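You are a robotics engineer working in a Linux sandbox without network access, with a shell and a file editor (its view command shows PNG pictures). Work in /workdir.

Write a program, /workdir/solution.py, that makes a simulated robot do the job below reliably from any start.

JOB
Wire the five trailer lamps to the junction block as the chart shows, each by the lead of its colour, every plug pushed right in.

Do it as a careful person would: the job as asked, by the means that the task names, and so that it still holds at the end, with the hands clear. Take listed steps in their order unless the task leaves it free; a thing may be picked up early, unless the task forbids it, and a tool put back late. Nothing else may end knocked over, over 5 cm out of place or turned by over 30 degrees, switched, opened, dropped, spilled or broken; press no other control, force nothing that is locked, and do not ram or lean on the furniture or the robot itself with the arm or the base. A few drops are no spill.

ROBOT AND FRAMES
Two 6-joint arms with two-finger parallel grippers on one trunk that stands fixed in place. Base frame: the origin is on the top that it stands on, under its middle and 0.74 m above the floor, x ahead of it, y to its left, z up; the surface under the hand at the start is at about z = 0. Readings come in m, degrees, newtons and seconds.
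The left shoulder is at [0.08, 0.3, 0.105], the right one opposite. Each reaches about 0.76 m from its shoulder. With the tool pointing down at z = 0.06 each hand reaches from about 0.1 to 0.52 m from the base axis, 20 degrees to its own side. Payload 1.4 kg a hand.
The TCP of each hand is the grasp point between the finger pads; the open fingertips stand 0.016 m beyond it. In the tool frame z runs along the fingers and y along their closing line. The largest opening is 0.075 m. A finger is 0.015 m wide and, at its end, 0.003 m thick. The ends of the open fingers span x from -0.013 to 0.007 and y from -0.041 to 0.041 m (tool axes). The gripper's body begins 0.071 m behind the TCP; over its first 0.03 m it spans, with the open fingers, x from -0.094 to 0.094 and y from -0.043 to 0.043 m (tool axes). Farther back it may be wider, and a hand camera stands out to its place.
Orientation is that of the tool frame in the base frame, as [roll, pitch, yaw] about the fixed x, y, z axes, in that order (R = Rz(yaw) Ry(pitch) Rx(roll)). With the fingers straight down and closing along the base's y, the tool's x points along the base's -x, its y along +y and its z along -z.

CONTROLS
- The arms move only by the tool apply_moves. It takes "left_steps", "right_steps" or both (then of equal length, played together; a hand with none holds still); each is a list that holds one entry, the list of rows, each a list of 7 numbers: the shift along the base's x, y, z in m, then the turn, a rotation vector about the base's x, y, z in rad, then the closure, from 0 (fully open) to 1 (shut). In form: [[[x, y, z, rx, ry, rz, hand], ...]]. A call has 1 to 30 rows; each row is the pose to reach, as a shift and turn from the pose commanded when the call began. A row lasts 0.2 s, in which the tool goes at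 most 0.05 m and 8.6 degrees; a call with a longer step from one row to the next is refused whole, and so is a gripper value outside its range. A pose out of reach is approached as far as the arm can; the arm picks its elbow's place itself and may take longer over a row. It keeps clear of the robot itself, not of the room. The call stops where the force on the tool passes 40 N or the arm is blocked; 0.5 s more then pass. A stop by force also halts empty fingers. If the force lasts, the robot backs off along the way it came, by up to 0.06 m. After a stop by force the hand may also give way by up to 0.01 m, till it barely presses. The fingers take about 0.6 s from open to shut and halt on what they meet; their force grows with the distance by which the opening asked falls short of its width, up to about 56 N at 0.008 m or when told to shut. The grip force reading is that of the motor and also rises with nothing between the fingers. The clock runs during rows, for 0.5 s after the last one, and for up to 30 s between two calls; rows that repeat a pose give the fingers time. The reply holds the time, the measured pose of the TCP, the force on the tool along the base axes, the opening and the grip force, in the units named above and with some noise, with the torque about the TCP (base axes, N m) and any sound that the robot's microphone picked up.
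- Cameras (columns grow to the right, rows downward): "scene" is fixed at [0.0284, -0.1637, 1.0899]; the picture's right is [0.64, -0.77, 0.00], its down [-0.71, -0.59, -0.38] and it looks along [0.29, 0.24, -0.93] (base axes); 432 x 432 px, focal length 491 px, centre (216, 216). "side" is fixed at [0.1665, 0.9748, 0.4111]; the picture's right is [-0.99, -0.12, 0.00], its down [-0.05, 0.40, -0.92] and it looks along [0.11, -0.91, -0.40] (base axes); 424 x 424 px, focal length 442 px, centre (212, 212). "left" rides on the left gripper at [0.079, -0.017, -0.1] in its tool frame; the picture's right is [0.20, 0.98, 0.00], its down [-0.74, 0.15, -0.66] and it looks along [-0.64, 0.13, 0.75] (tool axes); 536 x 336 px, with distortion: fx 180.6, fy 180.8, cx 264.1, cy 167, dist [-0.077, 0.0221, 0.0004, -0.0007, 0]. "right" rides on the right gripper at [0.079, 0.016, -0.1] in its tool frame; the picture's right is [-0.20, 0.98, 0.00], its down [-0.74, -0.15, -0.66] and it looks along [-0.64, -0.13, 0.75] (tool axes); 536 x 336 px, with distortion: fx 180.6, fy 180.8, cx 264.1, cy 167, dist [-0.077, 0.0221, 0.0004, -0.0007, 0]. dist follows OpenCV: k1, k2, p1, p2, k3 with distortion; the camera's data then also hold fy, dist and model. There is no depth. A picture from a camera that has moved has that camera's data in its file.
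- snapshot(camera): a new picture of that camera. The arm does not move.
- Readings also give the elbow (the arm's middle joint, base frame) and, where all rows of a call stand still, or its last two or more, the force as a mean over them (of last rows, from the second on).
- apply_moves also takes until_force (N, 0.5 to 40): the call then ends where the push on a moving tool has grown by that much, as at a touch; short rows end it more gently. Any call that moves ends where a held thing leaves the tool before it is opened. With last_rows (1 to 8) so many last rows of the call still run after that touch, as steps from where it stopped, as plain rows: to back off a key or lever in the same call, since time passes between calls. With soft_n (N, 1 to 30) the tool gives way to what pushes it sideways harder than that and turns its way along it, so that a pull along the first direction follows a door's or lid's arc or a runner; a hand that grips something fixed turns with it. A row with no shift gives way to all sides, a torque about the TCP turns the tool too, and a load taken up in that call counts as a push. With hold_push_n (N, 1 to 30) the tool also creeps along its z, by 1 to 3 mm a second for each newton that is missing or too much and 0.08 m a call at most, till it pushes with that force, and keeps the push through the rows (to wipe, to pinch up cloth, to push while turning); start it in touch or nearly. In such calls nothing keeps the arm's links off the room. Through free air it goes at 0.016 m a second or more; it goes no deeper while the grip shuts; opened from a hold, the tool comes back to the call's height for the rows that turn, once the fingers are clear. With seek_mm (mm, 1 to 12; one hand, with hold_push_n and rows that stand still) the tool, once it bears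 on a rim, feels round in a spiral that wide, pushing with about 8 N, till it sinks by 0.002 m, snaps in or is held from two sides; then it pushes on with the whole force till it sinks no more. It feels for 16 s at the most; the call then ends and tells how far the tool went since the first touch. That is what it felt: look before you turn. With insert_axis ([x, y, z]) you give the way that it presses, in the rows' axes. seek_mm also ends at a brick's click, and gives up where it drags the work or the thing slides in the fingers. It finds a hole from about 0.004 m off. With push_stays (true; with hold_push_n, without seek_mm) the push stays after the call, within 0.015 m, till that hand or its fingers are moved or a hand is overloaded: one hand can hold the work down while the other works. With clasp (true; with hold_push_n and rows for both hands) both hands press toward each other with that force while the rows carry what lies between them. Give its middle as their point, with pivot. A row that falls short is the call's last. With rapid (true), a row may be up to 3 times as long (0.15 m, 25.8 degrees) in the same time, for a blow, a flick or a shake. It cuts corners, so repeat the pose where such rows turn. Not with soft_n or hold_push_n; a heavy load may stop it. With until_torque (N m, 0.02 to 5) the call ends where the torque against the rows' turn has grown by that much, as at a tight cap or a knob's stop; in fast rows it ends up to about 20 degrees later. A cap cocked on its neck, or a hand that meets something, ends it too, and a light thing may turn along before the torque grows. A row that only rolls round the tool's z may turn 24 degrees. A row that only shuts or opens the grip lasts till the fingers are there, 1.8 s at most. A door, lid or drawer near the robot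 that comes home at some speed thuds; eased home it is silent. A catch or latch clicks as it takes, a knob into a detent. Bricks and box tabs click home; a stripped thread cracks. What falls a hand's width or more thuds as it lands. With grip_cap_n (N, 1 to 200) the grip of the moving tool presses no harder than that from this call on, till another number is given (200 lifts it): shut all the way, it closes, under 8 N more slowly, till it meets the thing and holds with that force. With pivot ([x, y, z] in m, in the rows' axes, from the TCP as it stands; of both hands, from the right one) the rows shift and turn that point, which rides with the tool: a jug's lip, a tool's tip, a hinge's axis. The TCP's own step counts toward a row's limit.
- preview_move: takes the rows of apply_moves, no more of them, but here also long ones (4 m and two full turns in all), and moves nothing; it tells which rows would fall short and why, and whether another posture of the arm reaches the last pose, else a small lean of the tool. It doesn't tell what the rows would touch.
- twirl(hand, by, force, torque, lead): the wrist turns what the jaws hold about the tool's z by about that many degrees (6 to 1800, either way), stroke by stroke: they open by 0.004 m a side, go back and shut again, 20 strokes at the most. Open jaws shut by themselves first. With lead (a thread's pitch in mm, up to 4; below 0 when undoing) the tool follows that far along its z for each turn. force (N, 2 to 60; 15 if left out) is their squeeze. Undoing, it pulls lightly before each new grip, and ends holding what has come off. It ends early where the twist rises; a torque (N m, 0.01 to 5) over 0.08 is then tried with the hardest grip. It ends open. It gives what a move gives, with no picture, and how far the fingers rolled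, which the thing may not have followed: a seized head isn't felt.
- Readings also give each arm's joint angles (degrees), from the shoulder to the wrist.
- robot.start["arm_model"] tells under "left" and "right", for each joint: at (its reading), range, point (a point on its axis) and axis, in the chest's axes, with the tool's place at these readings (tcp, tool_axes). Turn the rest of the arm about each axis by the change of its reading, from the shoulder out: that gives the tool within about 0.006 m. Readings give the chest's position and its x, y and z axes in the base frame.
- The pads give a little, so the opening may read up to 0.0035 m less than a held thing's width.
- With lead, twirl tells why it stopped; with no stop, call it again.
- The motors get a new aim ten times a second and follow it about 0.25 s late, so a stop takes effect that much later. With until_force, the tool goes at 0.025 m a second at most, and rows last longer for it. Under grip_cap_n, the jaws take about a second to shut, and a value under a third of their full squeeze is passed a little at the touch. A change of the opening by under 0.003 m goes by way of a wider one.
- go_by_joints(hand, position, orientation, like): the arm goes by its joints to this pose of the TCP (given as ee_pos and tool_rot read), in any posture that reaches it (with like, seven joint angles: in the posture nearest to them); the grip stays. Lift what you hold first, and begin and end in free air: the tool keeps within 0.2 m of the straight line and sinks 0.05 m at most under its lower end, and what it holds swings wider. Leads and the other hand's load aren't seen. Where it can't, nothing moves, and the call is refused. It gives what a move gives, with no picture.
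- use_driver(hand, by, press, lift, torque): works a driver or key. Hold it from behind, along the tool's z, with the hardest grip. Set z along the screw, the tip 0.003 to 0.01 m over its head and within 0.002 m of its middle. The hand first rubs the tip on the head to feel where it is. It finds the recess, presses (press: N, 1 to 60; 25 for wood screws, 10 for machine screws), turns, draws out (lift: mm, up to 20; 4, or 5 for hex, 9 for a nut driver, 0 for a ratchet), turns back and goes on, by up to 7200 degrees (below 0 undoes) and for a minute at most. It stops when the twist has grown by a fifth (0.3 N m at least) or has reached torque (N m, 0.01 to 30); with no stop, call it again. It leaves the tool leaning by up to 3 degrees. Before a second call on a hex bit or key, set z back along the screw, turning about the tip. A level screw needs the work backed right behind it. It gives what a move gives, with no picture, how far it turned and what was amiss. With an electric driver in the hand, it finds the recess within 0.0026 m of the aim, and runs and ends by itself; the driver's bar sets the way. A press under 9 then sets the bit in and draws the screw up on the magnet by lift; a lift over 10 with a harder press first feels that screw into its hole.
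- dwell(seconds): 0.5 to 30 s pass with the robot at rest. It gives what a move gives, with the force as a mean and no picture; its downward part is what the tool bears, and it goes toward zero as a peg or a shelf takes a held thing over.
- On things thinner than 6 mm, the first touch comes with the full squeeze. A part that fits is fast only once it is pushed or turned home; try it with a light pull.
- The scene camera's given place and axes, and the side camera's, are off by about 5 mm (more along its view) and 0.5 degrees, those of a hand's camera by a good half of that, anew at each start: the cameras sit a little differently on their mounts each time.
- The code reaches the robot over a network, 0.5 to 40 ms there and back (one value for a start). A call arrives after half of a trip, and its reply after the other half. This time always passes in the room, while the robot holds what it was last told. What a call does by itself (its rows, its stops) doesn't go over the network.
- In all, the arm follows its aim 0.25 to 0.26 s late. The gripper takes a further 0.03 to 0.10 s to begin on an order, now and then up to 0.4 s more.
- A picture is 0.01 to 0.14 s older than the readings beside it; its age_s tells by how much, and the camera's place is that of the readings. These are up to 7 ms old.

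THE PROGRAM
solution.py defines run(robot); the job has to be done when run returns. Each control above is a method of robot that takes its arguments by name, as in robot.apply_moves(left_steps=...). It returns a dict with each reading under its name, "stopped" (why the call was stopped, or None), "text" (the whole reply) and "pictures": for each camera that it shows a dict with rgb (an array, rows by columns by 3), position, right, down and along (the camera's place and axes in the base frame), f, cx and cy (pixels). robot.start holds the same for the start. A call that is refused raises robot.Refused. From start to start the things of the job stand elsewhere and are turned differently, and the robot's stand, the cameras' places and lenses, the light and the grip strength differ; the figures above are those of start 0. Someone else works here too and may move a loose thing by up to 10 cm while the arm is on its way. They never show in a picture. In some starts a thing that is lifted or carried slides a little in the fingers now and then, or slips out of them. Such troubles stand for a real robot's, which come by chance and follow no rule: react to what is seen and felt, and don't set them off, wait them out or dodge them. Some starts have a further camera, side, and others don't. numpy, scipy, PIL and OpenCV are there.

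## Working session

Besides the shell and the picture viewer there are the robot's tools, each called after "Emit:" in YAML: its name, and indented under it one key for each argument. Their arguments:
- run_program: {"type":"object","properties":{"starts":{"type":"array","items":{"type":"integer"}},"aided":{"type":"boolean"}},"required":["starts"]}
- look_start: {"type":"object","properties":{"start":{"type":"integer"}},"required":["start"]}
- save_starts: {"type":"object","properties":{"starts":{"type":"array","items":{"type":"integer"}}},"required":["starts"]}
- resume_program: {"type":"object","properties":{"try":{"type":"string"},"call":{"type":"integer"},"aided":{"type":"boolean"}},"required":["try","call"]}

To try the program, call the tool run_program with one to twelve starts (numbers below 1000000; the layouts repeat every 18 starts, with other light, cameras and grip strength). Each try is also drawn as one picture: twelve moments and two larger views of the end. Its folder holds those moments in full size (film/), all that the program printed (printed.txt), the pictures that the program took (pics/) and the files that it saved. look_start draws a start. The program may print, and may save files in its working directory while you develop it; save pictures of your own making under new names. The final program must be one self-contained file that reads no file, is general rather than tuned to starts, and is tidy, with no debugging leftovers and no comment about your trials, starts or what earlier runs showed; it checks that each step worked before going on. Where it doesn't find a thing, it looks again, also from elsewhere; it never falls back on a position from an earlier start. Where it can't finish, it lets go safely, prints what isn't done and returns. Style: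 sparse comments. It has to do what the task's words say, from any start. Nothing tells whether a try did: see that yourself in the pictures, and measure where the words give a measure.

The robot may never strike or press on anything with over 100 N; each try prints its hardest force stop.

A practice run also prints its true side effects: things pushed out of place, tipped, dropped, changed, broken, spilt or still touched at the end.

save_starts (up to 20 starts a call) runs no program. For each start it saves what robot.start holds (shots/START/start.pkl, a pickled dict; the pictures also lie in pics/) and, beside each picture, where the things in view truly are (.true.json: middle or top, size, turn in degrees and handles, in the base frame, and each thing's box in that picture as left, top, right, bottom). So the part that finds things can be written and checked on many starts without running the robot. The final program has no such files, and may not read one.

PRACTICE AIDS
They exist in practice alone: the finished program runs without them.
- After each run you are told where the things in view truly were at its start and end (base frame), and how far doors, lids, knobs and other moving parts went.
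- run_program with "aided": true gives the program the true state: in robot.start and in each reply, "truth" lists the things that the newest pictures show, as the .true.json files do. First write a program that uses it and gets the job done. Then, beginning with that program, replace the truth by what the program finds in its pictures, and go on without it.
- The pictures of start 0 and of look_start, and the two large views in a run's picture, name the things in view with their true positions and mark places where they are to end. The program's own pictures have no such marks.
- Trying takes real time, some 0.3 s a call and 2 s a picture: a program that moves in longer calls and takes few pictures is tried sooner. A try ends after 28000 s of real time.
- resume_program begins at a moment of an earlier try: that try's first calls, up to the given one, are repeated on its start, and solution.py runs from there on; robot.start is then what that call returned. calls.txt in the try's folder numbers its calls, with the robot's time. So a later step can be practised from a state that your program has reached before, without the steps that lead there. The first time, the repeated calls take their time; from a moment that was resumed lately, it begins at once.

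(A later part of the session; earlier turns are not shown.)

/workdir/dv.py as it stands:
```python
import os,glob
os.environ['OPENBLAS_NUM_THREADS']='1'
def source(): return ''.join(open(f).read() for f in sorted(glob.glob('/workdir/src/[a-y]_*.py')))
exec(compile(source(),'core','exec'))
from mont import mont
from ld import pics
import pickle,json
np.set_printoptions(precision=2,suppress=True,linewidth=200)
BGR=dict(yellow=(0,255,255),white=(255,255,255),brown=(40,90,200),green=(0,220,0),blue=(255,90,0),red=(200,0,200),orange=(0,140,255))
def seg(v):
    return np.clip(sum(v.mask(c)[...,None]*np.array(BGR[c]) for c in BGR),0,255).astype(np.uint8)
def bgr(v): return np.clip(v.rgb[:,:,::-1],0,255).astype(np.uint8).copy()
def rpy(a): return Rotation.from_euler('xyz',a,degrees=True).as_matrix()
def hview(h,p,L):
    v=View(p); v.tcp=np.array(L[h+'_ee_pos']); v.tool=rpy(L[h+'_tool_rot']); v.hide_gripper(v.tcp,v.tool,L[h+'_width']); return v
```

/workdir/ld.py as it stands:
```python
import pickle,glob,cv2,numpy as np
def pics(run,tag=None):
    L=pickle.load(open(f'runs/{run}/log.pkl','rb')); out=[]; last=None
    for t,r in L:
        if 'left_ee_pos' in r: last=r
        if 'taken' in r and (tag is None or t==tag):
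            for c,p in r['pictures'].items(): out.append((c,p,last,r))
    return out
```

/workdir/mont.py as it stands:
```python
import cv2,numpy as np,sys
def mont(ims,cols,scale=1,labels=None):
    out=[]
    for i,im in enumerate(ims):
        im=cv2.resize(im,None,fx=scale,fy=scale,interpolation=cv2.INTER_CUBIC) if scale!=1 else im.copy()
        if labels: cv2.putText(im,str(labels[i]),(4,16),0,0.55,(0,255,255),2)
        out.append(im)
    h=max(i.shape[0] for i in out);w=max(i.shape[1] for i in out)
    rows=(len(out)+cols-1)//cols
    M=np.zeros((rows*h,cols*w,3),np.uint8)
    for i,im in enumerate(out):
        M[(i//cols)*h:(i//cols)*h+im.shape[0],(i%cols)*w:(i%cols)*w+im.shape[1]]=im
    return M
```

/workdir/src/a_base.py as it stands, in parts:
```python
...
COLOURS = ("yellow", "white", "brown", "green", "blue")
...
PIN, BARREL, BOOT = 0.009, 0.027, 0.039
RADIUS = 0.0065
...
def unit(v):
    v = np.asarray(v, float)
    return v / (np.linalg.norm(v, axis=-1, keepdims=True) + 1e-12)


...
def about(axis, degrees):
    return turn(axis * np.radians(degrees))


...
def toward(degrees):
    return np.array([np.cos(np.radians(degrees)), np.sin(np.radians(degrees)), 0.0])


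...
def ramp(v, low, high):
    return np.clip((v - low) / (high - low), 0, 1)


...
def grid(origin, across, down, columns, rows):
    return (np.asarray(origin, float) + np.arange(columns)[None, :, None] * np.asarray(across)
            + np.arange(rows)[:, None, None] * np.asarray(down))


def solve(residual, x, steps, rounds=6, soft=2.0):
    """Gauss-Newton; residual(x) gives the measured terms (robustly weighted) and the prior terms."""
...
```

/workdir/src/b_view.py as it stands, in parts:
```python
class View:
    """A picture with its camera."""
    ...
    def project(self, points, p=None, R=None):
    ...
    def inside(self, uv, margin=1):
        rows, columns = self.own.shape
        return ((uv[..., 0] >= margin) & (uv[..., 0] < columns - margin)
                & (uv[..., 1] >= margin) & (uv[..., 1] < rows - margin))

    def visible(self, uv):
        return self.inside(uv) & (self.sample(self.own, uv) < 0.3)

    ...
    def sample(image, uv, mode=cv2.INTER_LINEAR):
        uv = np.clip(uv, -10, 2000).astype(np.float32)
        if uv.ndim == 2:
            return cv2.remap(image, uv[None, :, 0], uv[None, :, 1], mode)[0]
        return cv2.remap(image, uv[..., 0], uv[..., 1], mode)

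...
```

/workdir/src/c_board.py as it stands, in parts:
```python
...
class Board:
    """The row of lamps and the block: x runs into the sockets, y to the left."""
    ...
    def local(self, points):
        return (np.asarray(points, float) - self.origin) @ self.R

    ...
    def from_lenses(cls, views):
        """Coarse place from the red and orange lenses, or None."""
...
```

View /workdir/v/a.png

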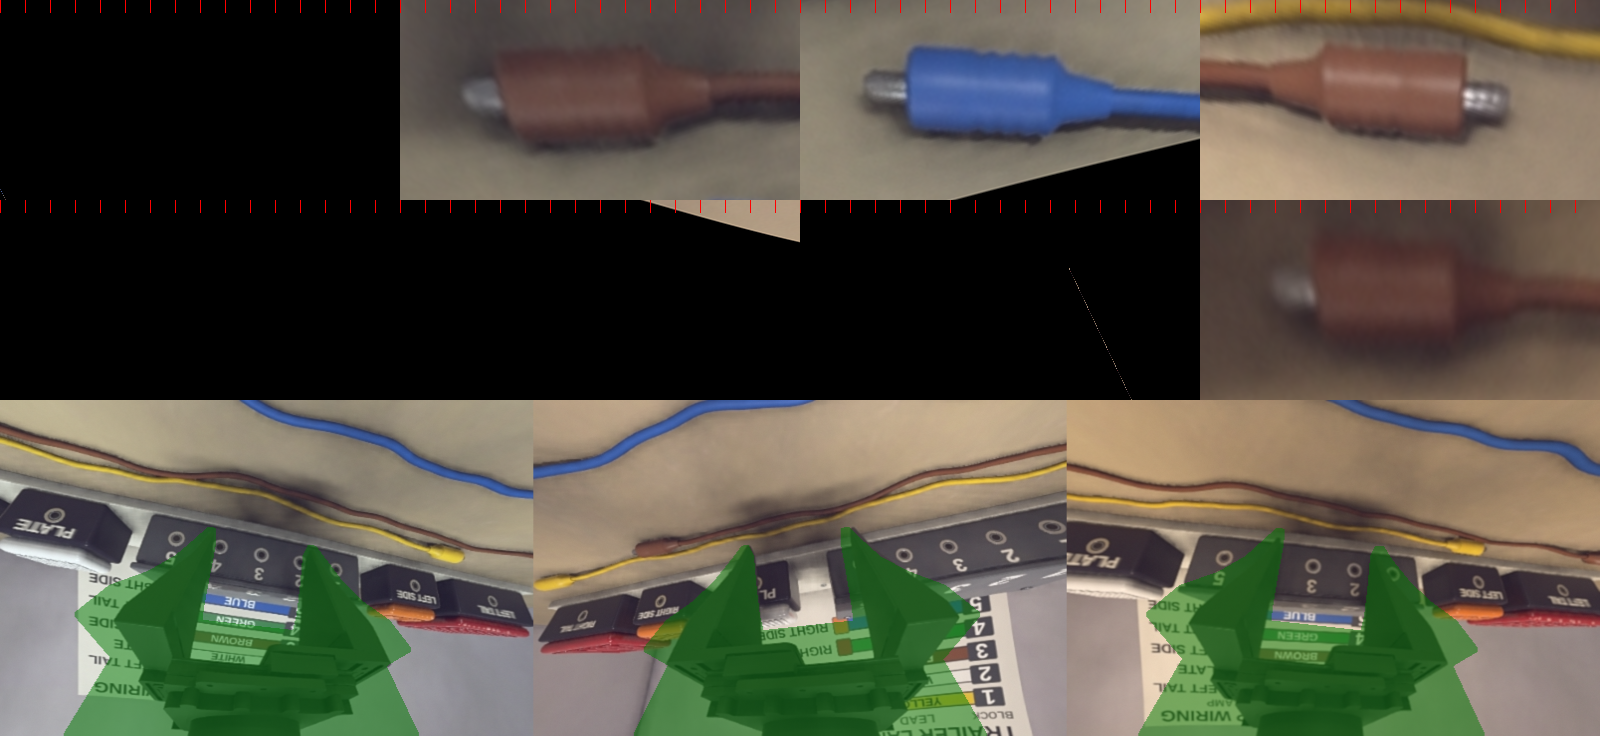

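```bash
cd /workdir && sed -i 's/^PIN, BARREL, BOOT = .*/PIN, BARREL, BOOT = 0.0085, 0.0286, 0.0395/' src/a_base.py && cat > src/d_plug.py <<'E'


# Weights on red, green and blue that are high on a lead of that colour and low beside it.
SIGNAL = {"yellow": (0.2, 1.8, -2.0), "green": (-2.5, 2.5, 0.0), "blue": (-1.2, 0.0, 1.2),
          "brown": (5.5, -4.0, -1.5), "white": (0.0, -0.8, 1.8)}


class Plug:
    """front: middle of the barrel's front face; axis: the way that the pin points."""

    def __init__(self, colour, front, axis, score=0.0):
        self.colour, self.front, self.axis, self.score = colour, np.array(front, float), unit(axis), score

    def at(self, behind):
        return self.front - np.multiply.outer(behind, self.axis)

    @property
    def middle(self):
        return self.at(BARREL / 2)

    def moved(self, shift, R):
        return Plug(self.colour, shift + R @ self.front, R @ self.axis, self.score)

    def outline(self, eye, from_behind):
        """Points on the outline as seen from eye, and a way out of the plug at each."""
        off = eye - self.front
        off = off - (off @ self.axis) * self.axis
        near, side = unit(off), unit(np.cross(self.axis, off))
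        edge = np.arccos(min(RADIUS / (np.linalg.norm(off) + 1e-9), 0.9))
        far = 0.0 if from_behind else np.pi
        front = far + np.radians([-66, -48, -30, -12, 12, 30, 48, 66] if from_behind else [-70, -55, -40, 40, 55, 70])
        rear = np.pi - far + np.radians([-72, -58, 58, 72])
        stations = np.linspace(0.002, BARREL - 0.002, 7)
        boot = np.array([0.55, 0.75, 0.93])
        behind = np.r_[0 * front, 0 * rear + BARREL - 0.0005, stations, stations, np.tile(BARREL + boot * (BOOT - BARREL), 2)]
        radius = np.r_[np.full(len(front) + len(rear) + 14, RADIUS), np.tile(0.0047 - 0.0018 * boot, 2)]
        angle = np.r_[front, rear, np.repeat([edge, -edge], 7), np.repeat([edge, -edge], 3)]
        out = np.outer(np.cos(angle), near) + np.outer(np.sin(angle), side)
        points = self.at(behind) + radius[:, None] * out
        along = np.tile(self.axis, (len(angle), 1))
        ends = len(front) + len(rear)
        along[:ends] = np.cross(self.axis, out[:ends])
        out[:len(front)] += self.axis
        out[len(front):ends] -= self.axis
        normal = unit(np.cross(along, points - eye))
        return points, normal * np.sign(np.sum(normal * out, 1))[:, None]


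def edges(view, plug, from_behind, reach):
    """Where the picture has the plug's outline: pixels, outward normals and how sure each is."""
    points, out = plug.outline(view.p, from_behind)
    uv = view.project(points)
    normal = unit(view.project(points + 0.0005 * out) - uv)
    steps = np.arange(-reach - 2, reach + 2.01, 0.5)
    line = uv[:, None] + steps[None, :, None] * normal[:, None]
    sideways = normal[:, None, ::-1] * [0.6, -0.6]
    signal = (view.tone @ np.array(SIGNAL[plug.colour])).astype(np.float32)
    profile = sum(view.sample(signal, line + k * sideways, cv2.INTER_CUBIC) for k in (-1, 0, 1)) / 3
    drop = -ndimage.gaussian_filter1d(profile, 1.3, axis=1, order=1, mode="nearest") * 2
    own = view.sample(view.mask(plug.colour), line - 1.5 * normal[:, None])
    merit = drop * (0.25 + own) * np.exp(-0.5 * (steps / reach) ** 2)
    n, k = np.arange(len(uv)), 3 + np.argmax(merit[:, 3:-3], 1)
    for _ in range(2):
        k = k + np.argmax(drop[n[:, None], k[:, None] + [-1, 0, 1]], 1) - 1
    a, b, c = drop[n, k - 1], drop[n, k], drop[n, k + 1]
    offset = steps[k] + 0.5 * np.clip(0.5 * (c - a) / np.maximum(2 * b - a - c, 1e-6), -1, 1)
    sure = ramp(b, 0.015, 0.12) * view.inside(uv, 3) * (0.4 + 0.6 * own[n, k])
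    return uv + offset[:, None] * normal, normal, sure


def fit_plug(view, make, count, reaches=(4, 2.5, 1.5)):
    """Fits the plug's outline; make(x) gives the plug for count numbers that are each about 0 +- 1."""
    x = np.zeros(count)
    first = make(x)
    from_behind = (view.p - first.middle) @ first.axis < 0

    def residual(x):
        uv = view.project(make(x).outline(view.p, from_behind)[0])
        return np.sum((uv - pixels) * normal, 1) * sure / 0.5, x

    for reach in reaches:
        pixels, normal, sure = edges(view, make(x), from_behind, reach)
        x = solve(residual, x, [0.01] * count, 3, soft=reach)
    plug = make(x)
    miss = residual(x)[0] * 0.5 / np.maximum(sure, 1e-6)
    plug.score = float(np.mean(np.minimum(2 * sure, 1) * (np.abs(miss) < 0.9)))
    return plug


def on_table(view, guess, height=0.002, reaches=(4, 2.5, 1.5)):
    """Refines a plug that lies at about the guessed height."""
    ray = guess.middle - view.p
    ray = ray / max(-ray[2], 0.01)
    size = 4 * np.linalg.norm(guess.middle - view.p) / view.K[0, 0]

    def make(x):
        axis = about(Z, 10 * x[2]) @ guess.axis * [1, 1, 0] + 0.05 * x[4] * Z
        middle = guess.middle + 2 * size * np.array([x[0], x[1], 0]) + height * x[3] * ray
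        return Plug(guess.colour, middle + unit(axis) * BARREL / 2, axis)

    return fit_plug(view, make, 5, reaches)


def likeness(view, plugs):
    """How well each plug's shape matches its colour's mask: a filled barrel, a bare rim, a lead behind."""
    front = np.array([p.front for p in plugs])[:, None]
    axis = np.array([p.axis for p in plugs])[:, None]
    ray = unit(front - axis * BARREL / 2 - view.p)
    side = unit(np.cross(axis, ray))
    slant = np.abs(np.sum(axis * ray, -1, keepdims=True))
    bulge = RADIUS * np.minimum(slant / np.sqrt(1.001 - slant ** 2), 3)

    def shown(behind, across, swell=0):
        behind, across = (np.array(v, float)[None, :, None] for v in zip(*itertools.product(behind, across)))
        uv = view.project(front - axis * (behind + swell * bulge) + side * across)
        return view.sample(view.mask(plugs[0].colour), uv), view.visible(uv)

    def mean(value, seen):
        return (value * seen).sum(1) / np.maximum(seen.sum(1), 1)

    body, body_seen = shown(np.linspace(0.003, 0.026, 6), (-0.004, 0, 0.004))
    rim = mean(*shown((0.004, 0.014, 0.024), (-0.012, 0.012)))
    ahead = mean(*shown((-0.006, -0.012, -0.018), (-0.003, 0, 0.003), -1))
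    neck = mean(*shown((0.040, 0.048), (-0.008, 0.008), 1))
    lead, lead_seen = shown((0.034, 0.040, 0.047, 0.054), (-0.002, 0, 0.002))
    lead = mean(lead.reshape(-1, 4, 3).max(2), lead_seen[:, 1::3])
    fill = mean(body, body_seen) * ramp(body_seen.mean(1), 0.3, 0.8)
    return fill * (0.65 + 0.35 * np.minimum(lead / np.maximum(0.8 * fill, 0.1), 1)) - 0.8 * rim - 0.6 * ahead - 0.4 * neck


def find_plugs(view, colour, board, middle=(0.27, 0.0), span=(0.27, 0.68)):
    """The plugs of that colour that lie on the table in this picture, likeliest first."""
    step = 0.002
    points = grid([middle[0] - span[0], middle[1] - span[1], RADIUS], step * Y, step * X,
                  round(2 * span[1] / step), round(2 * span[0] / step))
    uv = view.project(points)
    sharp = np.linalg.norm(points - view.p, axis=-1) / view.K[0, 0] < 0.0034
    steep = view.p[2] > 0.22 * np.linalg.norm(points - view.p, axis=-1)
    mask = view.sample(view.mask(colour), uv) * view.visible(uv)
    blob = cv2.GaussianBlur(mask, (0, 0), 2.2) - 0.7 * cv2.GaussianBlur(mask, (0, 0), 8)
    tops = ((blob == ndimage.maximum_filter(blob, 9)) & (blob > 0.25) & sharp & steep
            & (board.local(points)[..., 0] < 0.012))
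    found = []
    for spot in points[tops][np.argsort(-blob[tops])[:8]]:
        guesses = [Plug(colour, spot + toward(a) * (BARREL / 2 + slide), toward(a))
                   for a in range(0, 360, 12) for slide in (-0.008, -0.004, 0, 0.004, 0.008)]
        scores = likeness(view, guesses)
        if scores.max() < 0.2:
            continue
        plug = on_table(view, guesses[np.argmax(scores)])
        plug.score = float(likeness(view, [plug])[0] * (0.5 + 0.5 * plug.score))
        if plug.score > 0.25:
            found.append(plug)
    found.sort(key=lambda p: -p.score)
    return [p for n, p in enumerate(found) if all(np.linalg.norm(p.middle - q.middle) > 0.02 for q in found[:n])]
E
cat > t2.py <<'E'
from dv import *
import time
def draw(im,v,p,k=1,col=(0,0,255)):
    pts=v.project(p.outline(v.p,(v.p-p.middle)@p.axis<0)[0])
    for u in pts: cv2.circle(im,tuple(np.round((u+0.5)*k-0.5).astype(int)),1,col,-1)
if __name__=='__main__':
  for i in range(18):
    s=pickle.load(open(f'shots/{i}/start.pkl','rb'))
    V={c:(View(p) if c in('scene','side') else hview(c,p,s)) for c,p in s['pictures'].items()}
    b=Board.from_lenses(list(V.values())); T=[t for t in json.load(open(f'shots/{i}/pics/000_scene.true.json'))['things'] if 'plug' in t['name']]
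    t=time.time(); line=''
    for c,v in V.items():
        good=[];bad=[]
        for col in COLOURS:
            for p in find_plugs(v,col,b):
                d=min([np.linalg.norm(p.at(0.0155)[:2]-x['centre'][:2]) for x in T if col in x['name']])
                flip=p.axis[1]*p.front[1]<0
                (good if d<0.035 and not flip else bad).append(f"{col[:2]}{p.score*10:.0f}"+('' if d<0.035 else f'@{p.front[0]:.2f},{p.front[1]:.2f}')+('F' if flip else ''))
        line+=f" | {c[:2]} {' '.join(good)}"+(f" BAD {' '.join(bad)}" if bad else '')
    print(i,'%.1f'%(time.time()-t),line)
E
python3 t2.py
```

```text
0 7.9  | sc ye10 ye10 wh9 wh3 br9 br9 gr9 bl10 bl9 BAD ye3@0.40,0.20 wh6@0.05,0.03 wh5@0.44,0.04 wh4@0.44,-0.22 wh3@0.10,-0.29 wh3@0.32,-0.31F | ri ye10 br10 gr10 BAD ye3@0.39,-0.06F ye3@0.38,-0.18F wh5@0.43,-0.21 wh3@0.27,-0.55 gr3@0.32,-0.23F | le ye10 br10 bl10 BAD ye3@0.38,0.23F ye3@0.40,0.18 ye3@0.40,0.20 wh5@0.44,-0.03 wh4@0.44,0.37F wh3@0.44,0.53 | si ye9 ye9 wh9 wh9 br10 br8 gr8 gr8 bl9 bl9 BAD wh8@0.44,-0.14 wh5@0.44,0.52 wh4@0.27,-0.01F wh4@0.44,-0.01
1 7.9  | sc ye10 ye5 wh10 br10 br6 gr10 bl10 bl8 BAD wh5@0.42,-0.25 wh3@0.13,-0.31F wh3F wh3@0.13,0.37F gr3@0.21,0.00 | ri ye10 br10 BAD wh5@0.44,-0.27 wh5@0.42,-0.02F wh5@0.43,-0.12F | le ye10 br10 bl10 BAD ye3@0.37,0.03F ye3@0.38,0.21F ye3@0.39,0.14 wh5@0.44,0.25 wh4@0.44,0.49 | si ye9 ye9 wh9 br10 br8 gr10 gr9 bl10 bl9 BAD ye3@0.39,0.03 wh7@0.04,-0.07F wh6@0.43,0.47F wh5@0.22,-0.54 wh5@0.44,0.19F wh3@0.04,-0.05F
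2 6.8  | sc ye10 ye10 wh10 wh9 br10 br6 gr10 bl10 bl9 BAD ye4@0.36,-0.16 wh3@0.19,0.43F wh3@0.16,-0.22F wh3@0.15,-0.28F wh3@0.39,-0.14F gr3@0.18,-0.21 | ri ye10 br8 BAD ye3@0.33,-0.16F wh6@0.43,-0.03F wh5@0.43,-0.17 | le wh10 br10 | si ye9 wh10 wh8 br9 br7 gr8 gr6 bl9 bl9 BAD ye3@0.34,-0.18 wh4@0.04,-0.01F wh3@-0.01,-0.07 wh3@0.34,0.07
3 7.6  | sc ye10 ye7 wh10 wh9 br9 br8 gr10 gr10 bl10 bl9 BAD ye3@0.36,0.04F wh5@0.06,-0.00F wh4@0.33,-0.54F wh3@0.13,0.29 wh3@0.38,0.18 wh3@0.30,0.16F gr3@0.33,0.10 | ri ye10 br6 gr10 BAD wh5@0.44,-0.27 wh4@0.44,-0.41 wh4@0.29,-0.57 | le ye10 br10 gr10 bl10 BAD ye3@0.36,0.05F ye3@0.40,0.23 wh6@0.45,0.25 wh3@0.45,0.49 | si ye9 ye8 wh10 wh8 br10 br8 gr9 bl10 bl10 BAD ye3@0.37,-0.02F wh5@0.16,-0.60F wh3@0.05,-0.02F gr10@0.42,-0.30 gr3@0.35,0.24F
4 5.9  | sc ye9 ye8 wh10 wh8 br10 br9 gr9 bl9 bl9 BAD ye4@0.37,0.17F ye3@0.36,0.07 wh3@0.22,-0.45F wh3@0.14,-0.58F wh3@0.19,-0.49 wh3@0.05,0.01 | ri ye10 br3 BAD wh5@0.39,-0.13F wh5@0.39,-0.28 wh4@0.39,-0.42 wh3@0.39,-0.02F | le ye10 br10 BAD ye3@0.37,0.15 | si ye10 ye8 wh10 wh9 br8 gr8 bl8 bl4 BAD wh4@0.27,-0.40 wh4@0.27,-0.45 wh3@0.01,0.04 wh3@0.27,0.44 wh3@0.10,-0.33
5 5.4  | sc ye10 ye9 wh10 wh8 br10 br8 gr9 gr9 bl9 bl9 BAD wh7@0.03,-0.00F wh7@0.42,-0.25 wh4@0.42,0.25 wh3@0.42,0.13F wh3@0.12,-0.41F | ri ye10 br9 bl10 | le bl10 BAD wh5@0.44,0.25 wh3@0.41,0.38F | si ye7 wh9 wh7 br8 br6 gr7 bl6 BAD ye5@0.34,-0.15F ye5@0.30,0.06F ye4@0.29,0.11 wh5@0.38,0.03 wh4@0.37,0.16 wh4@0.06,-0.05 wh3@0.39,0.06 wh3@0.38,0.11F
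6 5.8  | sc ye9 ye8 wh10 br6 bl7 bl7 BAD ye4@0.37,0.03 ye3@0.39,-0.08F wh7@0.44,-0.14 wh6@0.27,0.08 wh6@0.44,-0.26 wh6@0.04,0.00 wh3@0.22,0.14F gr4@0.21,-0.44 | ri ye10 br10 BAD ye3@0.40,-0.28 | le ye10 br10 BAD ye3@0.37,0.06F ye3@0.38,0.18F wh5@0.44,0.25 wh3@0.42,0.38F | si ye8 wh9 wh6 br9 gr7 bl8 bl7 BAD ye5@0.38,0.00F ye4@0.40,-0.13 ye3@0.39,-0.06 wh4@0.07,-0.09 wh3@0.04,-0.03F wh3@0.44,0.22
7 7.0  | sc ye10 ye10 wh10 wh9 br10 br5 gr8 bl10 BAD ye3@0.34,-0.01 wh3@0.19,0.43F wh3@0.17,-0.22F | ri ye10 br8 BAD wh5@0.44,-0.00F wh5@0.44,-0.27 wh5@0.44,-0.11F wh4@0.30,-0.59 | le br10 | si ye9 ye8 wh8 br10 br7 gr10 gr9 bl10 bl10 BAD ye4@0.33,0.00 ye3@0.32,0.19F ye3@0.37,-0.24 wh3@0.06,-0.02F
8 4.6  | sc ye10 wh8 br8 gr10 gr9 bl10 bl9 BAD ye3@0.21,-0.20 wh4@0.05,-0.01F wh3@0.19,0.42F wh3@0.17,-0.21F | ri  BAD wh4@0.34,-0.33 br4@0.34,-0.21F br3@0.33,-0.25F | le  | si ye9 ye4 wh10 wh10 br9 gr10 bl10 BAD ye3@0.20,0.29 wh5@0.33,-0.23 wh5@0.33,0.19 wh4@0.04,-0.02 wh3@0.01,0.03F wh3@0.25,-0.44F
9 6.4  | sc ye10 wh10 br9 gr9 bl9 BAD wh5@0.04,-0.04 wh4@0.34,0.48 wh3@0.06,0.30 wh3@0.38,0.34F wh3@0.11,-0.42F wh3@0.07,0.14 | ri ye10 gr9 BAD ye3@0.35,-0.25 wh5@0.42,-0.08F wh4@0.43,-0.20F wh3@0.28,-0.56 gr3@0.36,-0.04F | le ye9 wh9 br5 bl6 BAD ye4@0.31,0.20 ye3@0.28,0.28 wh5@0.43,0.54F | si ye9 ye9 wh8 br10 br9 gr9 gr9 bl9 bl9 BAD ye3@0.30,0.12 ye3@0.34,0.03F wh8@0.44,-0.12 wh8@0.44,-0.00 wh5@0.44,0.53F wh5@0.44,0.37F wh5@0.44,-0.22 wh3@0.25,-0.47 wh3@0.13,0.14
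10 5.6  | sc ye10 ye10 wh10 wh9 br9 br9 gr10 gr9 bl10 bl9 BAD ye3@0.39,0.22 wh5@0.45,-0.23 wh5@0.45,0.27F wh4@0.04,0.02 | ri ye10 br10 BAD ye3@0.36,-0.13 wh6@0.43,-0.07F wh5@0.43,-0.19F wh4@0.27,-0.55 | le wh10 gr10 bl10 BAD ye3@0.41,0.22 | si wh9 BAD ye6@0.41,0.31 wh7@0.23,-0.13 wh5@0.45,0.08F wh3@0.24,0.04 br5F gr6@0.23,0.34 bl6@0.21,0.43
11 7.2  | sc ye9 wh10 wh9 br10 br9 gr10 gr10 bl10 bl10 BAD ye4@0.38,0.04 ye3F wh6@0.05,-0.05 wh5@0.43,0.43F wh3@0.28,0.13F wh3@0.10,0.28F gr3@0.21,0.16 | ri ye10 br9 bl10 BAD ye3@0.40,-0.31 ye3@0.39,-0.20F | le ye10 wh10 br10 bl10 BAD ye3@0.38,0.15F wh5@0.44,0.15F wh3@0.45,0.30 bl3@0.37,0.15F bl3@0.39,0.23F | si ye7 wh9 wh9 br8 gr9 gr7 bl8 BAD ye5@0.39,-0.07F ye5@0.40,-0.12
12 6.3  | sc ye10 wh10 wh9 br9 br7 gr7 bl9 bl8 BAD ye3@0.38,0.15F wh5@0.05,-0.00F wh5@0.26,-0.03 wh3@0.28,0.08F wh3@0.30,0.15F wh3@0.11,0.25F | ri ye10 br10 gr10 BAD ye3@0.40,-0.09 ye3@0.40,-0.23 ye3@0.39,-0.03F wh3@0.30,-0.59 | le ye10 br10 bl9 BAD ye3@0.39,0.24F ye3@0.40,0.24 wh4@0.43,0.48 | si ye9 ye9 wh10 wh8 br9 br8 gr9 gr9 bl10 bl9 BAD wh3@0.43,0.14 wh3@0.05,-0.03F
13 6.9  | sc ye10 wh10 wh9 br10 br9 gr9 gr9 bl10 bl9 BAD ye4@0.39,0.08F wh3@0.39,-0.07 wh3@0.18,-0.48F wh3@0.02,0.00 wh3@0.16,0.14F | ri br10 gr10 BAD ye3@0.42,-0.08 | le ye10 br9 gr9 bl3 BAD ye3@0.38,0.02F ye3@0.35,0.18 wh5@0.44,0.24 wh5@0.44,0.49 gr3@0.42,0.11 | si ye9 wh9 br9 gr6 bl9 bl7 BAD ye4@0.37,0.11 wh6@0.43,0.47 wh6@0.06,-0.11 wh3@0.06,-0.07
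14 6.5  | sc ye9 ye7 wh10 wh8 br8 br6 gr6 bl4 BAD ye4@0.38,0.21F wh4@0.43,-0.21 wh3@0.33,0.11F | ri ye10 br8 gr5 bl10 BAD ye3@0.41,-0.21F | le ye10 br10 BAD ye3@0.38,0.07F ye3@0.40,0.27 ye3@0.41,0.19 ye3@0.39,0.02F | si ye8 ye8 wh9 br9 br7 gr7 bl9 bl8 BAD wh7@0.44,-0.10F wh6@0.04,-0.11 wh5@0.44,-0.23 wh3@0.13,-0.61F wh3@0.02,-0.05F
15 7.1  | sc ye10 ye8 wh10 wh9 br10 gr9 bl8 BAD ye4@0.39,-0.16 ye3@0.39,0.08 wh3@0.20,0.40F wh3@0.16,-0.23F wh3@0.40,-0.15F br6F bl5F | ri ye10 br9 BAD ye3@0.37,-0.08F ye3@0.39,-0.07 ye3@0.38,-0.29F ye3@0.38,-0.25 ye3@0.39,-0.20 wh5@0.44,-0.27 wh4@0.44,0.02 wh4@0.44,-0.11F wh3@0.44,-0.16 wh3@0.44,-0.40 wh3@0.29,-0.58 | le ye10 wh8 br10 BAD ye3@0.38,0.08 | si ye9 ye8 wh10 wh8 br9 gr9 gr9 bl9 bl8 BAD wh8@0.43,-0.05 wh6@0.43,0.21F wh6@0.42,0.47F wh3@0.02,-0.01F
16 4.9  | sc ye10 ye10 wh10 wh6 br8 br7 gr9 bl9 bl9 BAD ye4@0.36,-0.17F ye3@0.33,-0.10F ye3@0.28,-0.01F ye3@0.36,-0.25F wh5@0.03,0.02F wh3@0.14,0.25 wh3@0.17,-0.40F wh3@0.14,0.32 | ri ye8 br4 bl10 BAD ye3@0.33,-0.32F ye3@0.32,-0.31 wh6@0.38,-0.12F | le  | si wh8 br7 br6 BAD ye3@0.29,-0.03 wh5@0.22,-0.01F wh4@0.28,-0.18 wh3@0.24,-0.09 wh3F wh3@0.22,0.01F
17 5.9  | sc wh10 wh9 br9 bl8 BAD ye4@0.33,0.00 wh7@0.06,-0.01F wh3@0.42,0.04 wh3@0.11,0.20 wh3@0.12,0.25 | ri ye10 br10 BAD ye3@0.29,-0.35 wh6@0.44,-0.11F wh4@0.43,-0.22F wh4@0.43,-0.27 | le br10 BAD wh6@0.45,0.10F | si ye10 ye9 wh10 wh9 br10 br8 gr9 bl10 bl9 BAD ye4@0.33,0.07F wh5@0.27,0.61 wh3@0.12,-0.68F wh3@0.24,-0.62F wh3@0.06,-0.02F
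```

```bash
cd /workdir; ls; ls src; wc -l src/*.py; cat src/a_base.py src/b_view.py
```

```text
ba.py
ba2.py
col1.py
dv.py
geo.py
ld.py
lib0.py
mont.py
obs.pkl
pics
ring1.py
runs
shots
solution.py
src
start0
t1.py
t2.py
v
a_base.py
b_view.py
c_board.py
d_plug.py
   89 src/a_base.py
   88 src/b_view.py
  169 src/c_board.py
  155 src/d_plug.py
  501 total
import itertools

import cv2
import numpy as np
from scipy import ndimage
from scipy.spatial.transform import Rotation

HANDS = ("left", "right")
COLOURS = ("yellow", "white", "brown", "green", "blue")
X, Y, Z = np.eye(3)
DOWN = np.diag([-1.0, 1.0, -1.0])

# Plug, measured along its axis from the barrel's front face.
PIN, BARREL, BOOT = 0.0085, 0.0286, 0.0395
RADIUS = 0.0065

# Sockets along the board, from the middle of the junction block; all lie in one upright plane.
SOCKETS = {
    "left tail": 0.3126, "left side": 0.1855,
    "1": 0.08, "2": 0.04, "3": 0.0, "4": -0.04, "5": -0.08,
    "plate": -0.1853, "right side": -0.3055, "right tail": -0.4320,
}
SOCKET_Z = 0.030
# Housings: socket at the middle, width, depth, height, colour of the lens.
HOUSINGS = (
    ("left tail", 0.120, 0.100, 0.072, "red"), ("left side", 0.076, 0.050, 0.072, "orange"),
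    ("3", 0.222, 0.085, 0.060, None), ("plate", 0.072, 0.055, 0.072, None),
    ("right side", 0.076, 0.050, 0.072, "orange"), ("right tail", 0.120, 0.100, 0.072, "red"),
)

# A finger in the tool frame: z, x of its flared edge, thickness.
FINGER = ((0.016, -0.004, 0.003), (0.0, -0.017, 0.007), (-0.02, -0.036, 0.013),
          (-0.035, -0.060, 0.022), (-0.047, -0.094, 0.034), (-0.062, -0.094, 0.038))
PALM = list(itertools.product((-0.085, 0.012), (-0.05, 0.05), (-0.062, -0.1)))


def unit(v):
    v = np.asarray(v, float)
    return v / (np.linalg.norm(v, axis=-1, keepdims=True) + 1e-12)


def turn(vec):
    return Rotation.from_rotvec(vec).as_matrix()


def turn_of(mat):
    return Rotation.from_matrix(mat).as_rotvec()


def about(axis, degrees):
    return turn(axis * np.radians(degrees))


def heading(v):
    return float(np.degrees(np.arctan2(v[1], v[0])))


def toward(degrees):
    return np.array([np.cos(np.radians(degrees)), np.sin(np.radians(degrees)), 0.0])


def wrap(degrees):
    return (degrees + 180) % 360 - 180


def ramp(v, low, high):
    return np.clip((v - low) / (high - low), 0, 1)


def attitude(yaw, lean, roll=0.0):
    """Tool axes: the camera looks toward yaw, the fingers lean that way and roll about it."""
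    return about(Z, yaw) @ about(X, roll) @ about(Y, -lean) @ DOWN


def grid(origin, across, down, columns, rows):
    return (np.asarray(origin, float) + np.arange(columns)[None, :, None] * np.asarray(across)
            + np.arange(rows)[:, None, None] * np.asarray(down))


def solve(residual, x, steps, rounds=6, soft=2.0):
    """Gauss-Newton; residual(x) gives the measured terms (robustly weighted) and the prior terms."""
    x = np.array(x, float)
    for _ in range(rounds):
        data, prior = residual(x)
        r = np.r_[data, prior]
        jac = np.stack([(np.concatenate(residual(x + d)) - r) / d.sum() for d in np.diag(steps)], 1)
        w = np.r_[1 / (1 + (data / soft) ** 2), np.ones(len(prior))]
        x -= np.linalg.solve(jac.T @ (jac * w[:, None]), jac.T @ (w * r))
    return x


class View:
    """A picture with its camera."""

    def __init__(self, picture):
        self.rgb = np.asarray(picture["rgb"], np.float32)
        self.p = np.array(picture["position"], float)
        u, _, vt = np.linalg.svd(np.array([picture[k] for k in ("right", "down", "along")], float).T)
        self.R = u @ vt
        self.K = np.array([[picture["f"], 0, picture["cx"] - 0.5],
                           [0, picture.get("fy", picture["f"]), picture["cy"] - 0.5], [0, 0, 1.0]])
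        self.dist = np.array(picture.get("dist", np.zeros(5)), float)
        self.own = np.zeros(self.rgb.shape[:2], np.float32)
        self.tone = self.rgb / self.table_colour()
        self.grey = self.tone.mean(2).astype(np.float32)
        self._masks = None

    def project(self, points, p=None, R=None):
        q = (np.asarray(points, float) - (self.p if p is None else p)) @ (self.R if R is None else R)
        depth = np.maximum(q[..., 2], 1e-4)
        x, y = q[..., 0] / depth, q[..., 1] / depth
        r = np.minimum(x * x + y * y, 6)
        k1, k2, p1, p2, k3 = self.dist
        f = 1 + r * (k1 + r * (k2 + r * k3))
        u = x * f + 2 * p1 * x * y + p2 * (r + 2 * x * x)
        v = y * f + p1 * (r + 2 * y * y) + 2 * p2 * x * y
        return np.stack([self.K[0, 0] * u + self.K[0, 2], self.K[1, 1] * v + self.K[1, 2]], -1)

    def rays(self, uv):
        flat = cv2.undistortPointsIter(np.asarray(uv, float).reshape(-1, 1, 2), self.K, self.dist,
                                       None, None, (3, 30, 1e-8))[:, 0]
        return unit(np.c_[flat, np.ones(len(flat))] @ self.R.T)

    def inside(self, uv, margin=1):
        rows, columns = self.own.shape
        return ((uv[..., 0] >= margin) & (uv[..., 0] < columns - margin)
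                & (uv[..., 1] >= margin) & (uv[..., 1] < rows - margin))

    def visible(self, uv):
        return self.inside(uv) & (self.sample(self.own, uv) < 0.3)

    @staticmethod
    def sample(image, uv, mode=cv2.INTER_LINEAR):
        uv = np.clip(uv, -10, 2000).astype(np.float32)
        if uv.ndim == 2:
            return cv2.remap(image, uv[None, :, 0], uv[None, :, 1], mode)[0]
        return cv2.remap(image, uv[..., 0], uv[..., 1], mode)

    def table_colour(self):
        uv = self.project(grid([0.0, -0.55, 0], 0.005 * X, 0.005 * Y, 90, 220))
        pixels = self.sample(self.rgb, uv)[self.inside(uv)] + 1
        for some in (pixels, self.rgb[::3, ::3].reshape(-1, 3) + 1):
            red, blue = np.log(some[:, 0] / some[:, 1]), np.log(some[:, 2] / some[:, 1])
            tan = (red > 0.02) & (red < 0.3) & (blue < -0.08) & (blue > -0.45) & (some[:, 1] > 90)
            if tan.sum() > 100:
                return np.median(some[tan], 0)
        return np.median(some, 0)

    def mask(self, colour):
        """How much each pixel looks like that colour, from 0 to 1."""
        if self._masks is None:
            tone = cv2.GaussianBlur(self.tone, (0, 0), 0.6)
            light = np.maximum(tone[..., 1], 0.2)
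            red = tone[..., 0] - tone[..., 1]
            blue = tone[..., 2] - tone[..., 1] - 0.1 * ramp(light, 1.0, 0.3)
            r, b = red / light, blue / light
            self._masks = {
                "yellow": ramp(b, -0.14, -0.34) * ramp(r, 0.3, 0.2) * ramp(r, -0.16, -0.06),
                "green": ramp(r, -0.1, -0.3) * ramp(b, 0.08, -0.02),
                "blue": ramp(b, 0.26, 0.5) * ramp(r, -0.04, -0.14),
                "brown": ramp(r, 0.11, 0.23) * ramp(r, 0.65, 0.5) * ramp(b, -0.42, -0.3) * ramp(b, 0.16, 0.06),
                "white": (ramp(blue, 0.04, 0.11) * ramp(b, 0.36, 0.27) * ramp(light, 0.55, 0.85)
                          * ramp(np.abs(r + 0.05), 0.2, 0.14)),
                "red": ramp(r, 0.9, 1.3) * ramp(b, -0.1, 0.05) * ramp(red, 0.25, 0.4),
                "orange": ramp(r, 0.3, 0.45) * ramp(b, -0.2, -0.35) * ramp(red, 0.25, 0.35),
            }
            self._masks["white"] *= 1 - ramp(ndimage.maximum_filter(b, 5), 0.36, 0.46) * ramp(light, 1.2, 1.0)
        return self._masks[colour].astype(np.float32)

    def hide_gripper(self, tcp, tool, width):
        for side in (-1, 1):
            rings = [[(x, side * (width / 2 + y), z) for x in (front, 0.007) for y in (0, thick)]
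                     for z, front, thick in FINGER]
            for part in [a + b for a, b in zip(rings, rings[1:])] + [PALM]:
                uv = self.project(tcp + np.array(part) @ tool.T)
                cv2.fillConvexPoly(self.own, cv2.convexHull(np.round(uv).astype(np.int32)), 1.0)
        self.own = cv2.dilate(self.own, np.ones((5, 5), np.uint8))
```

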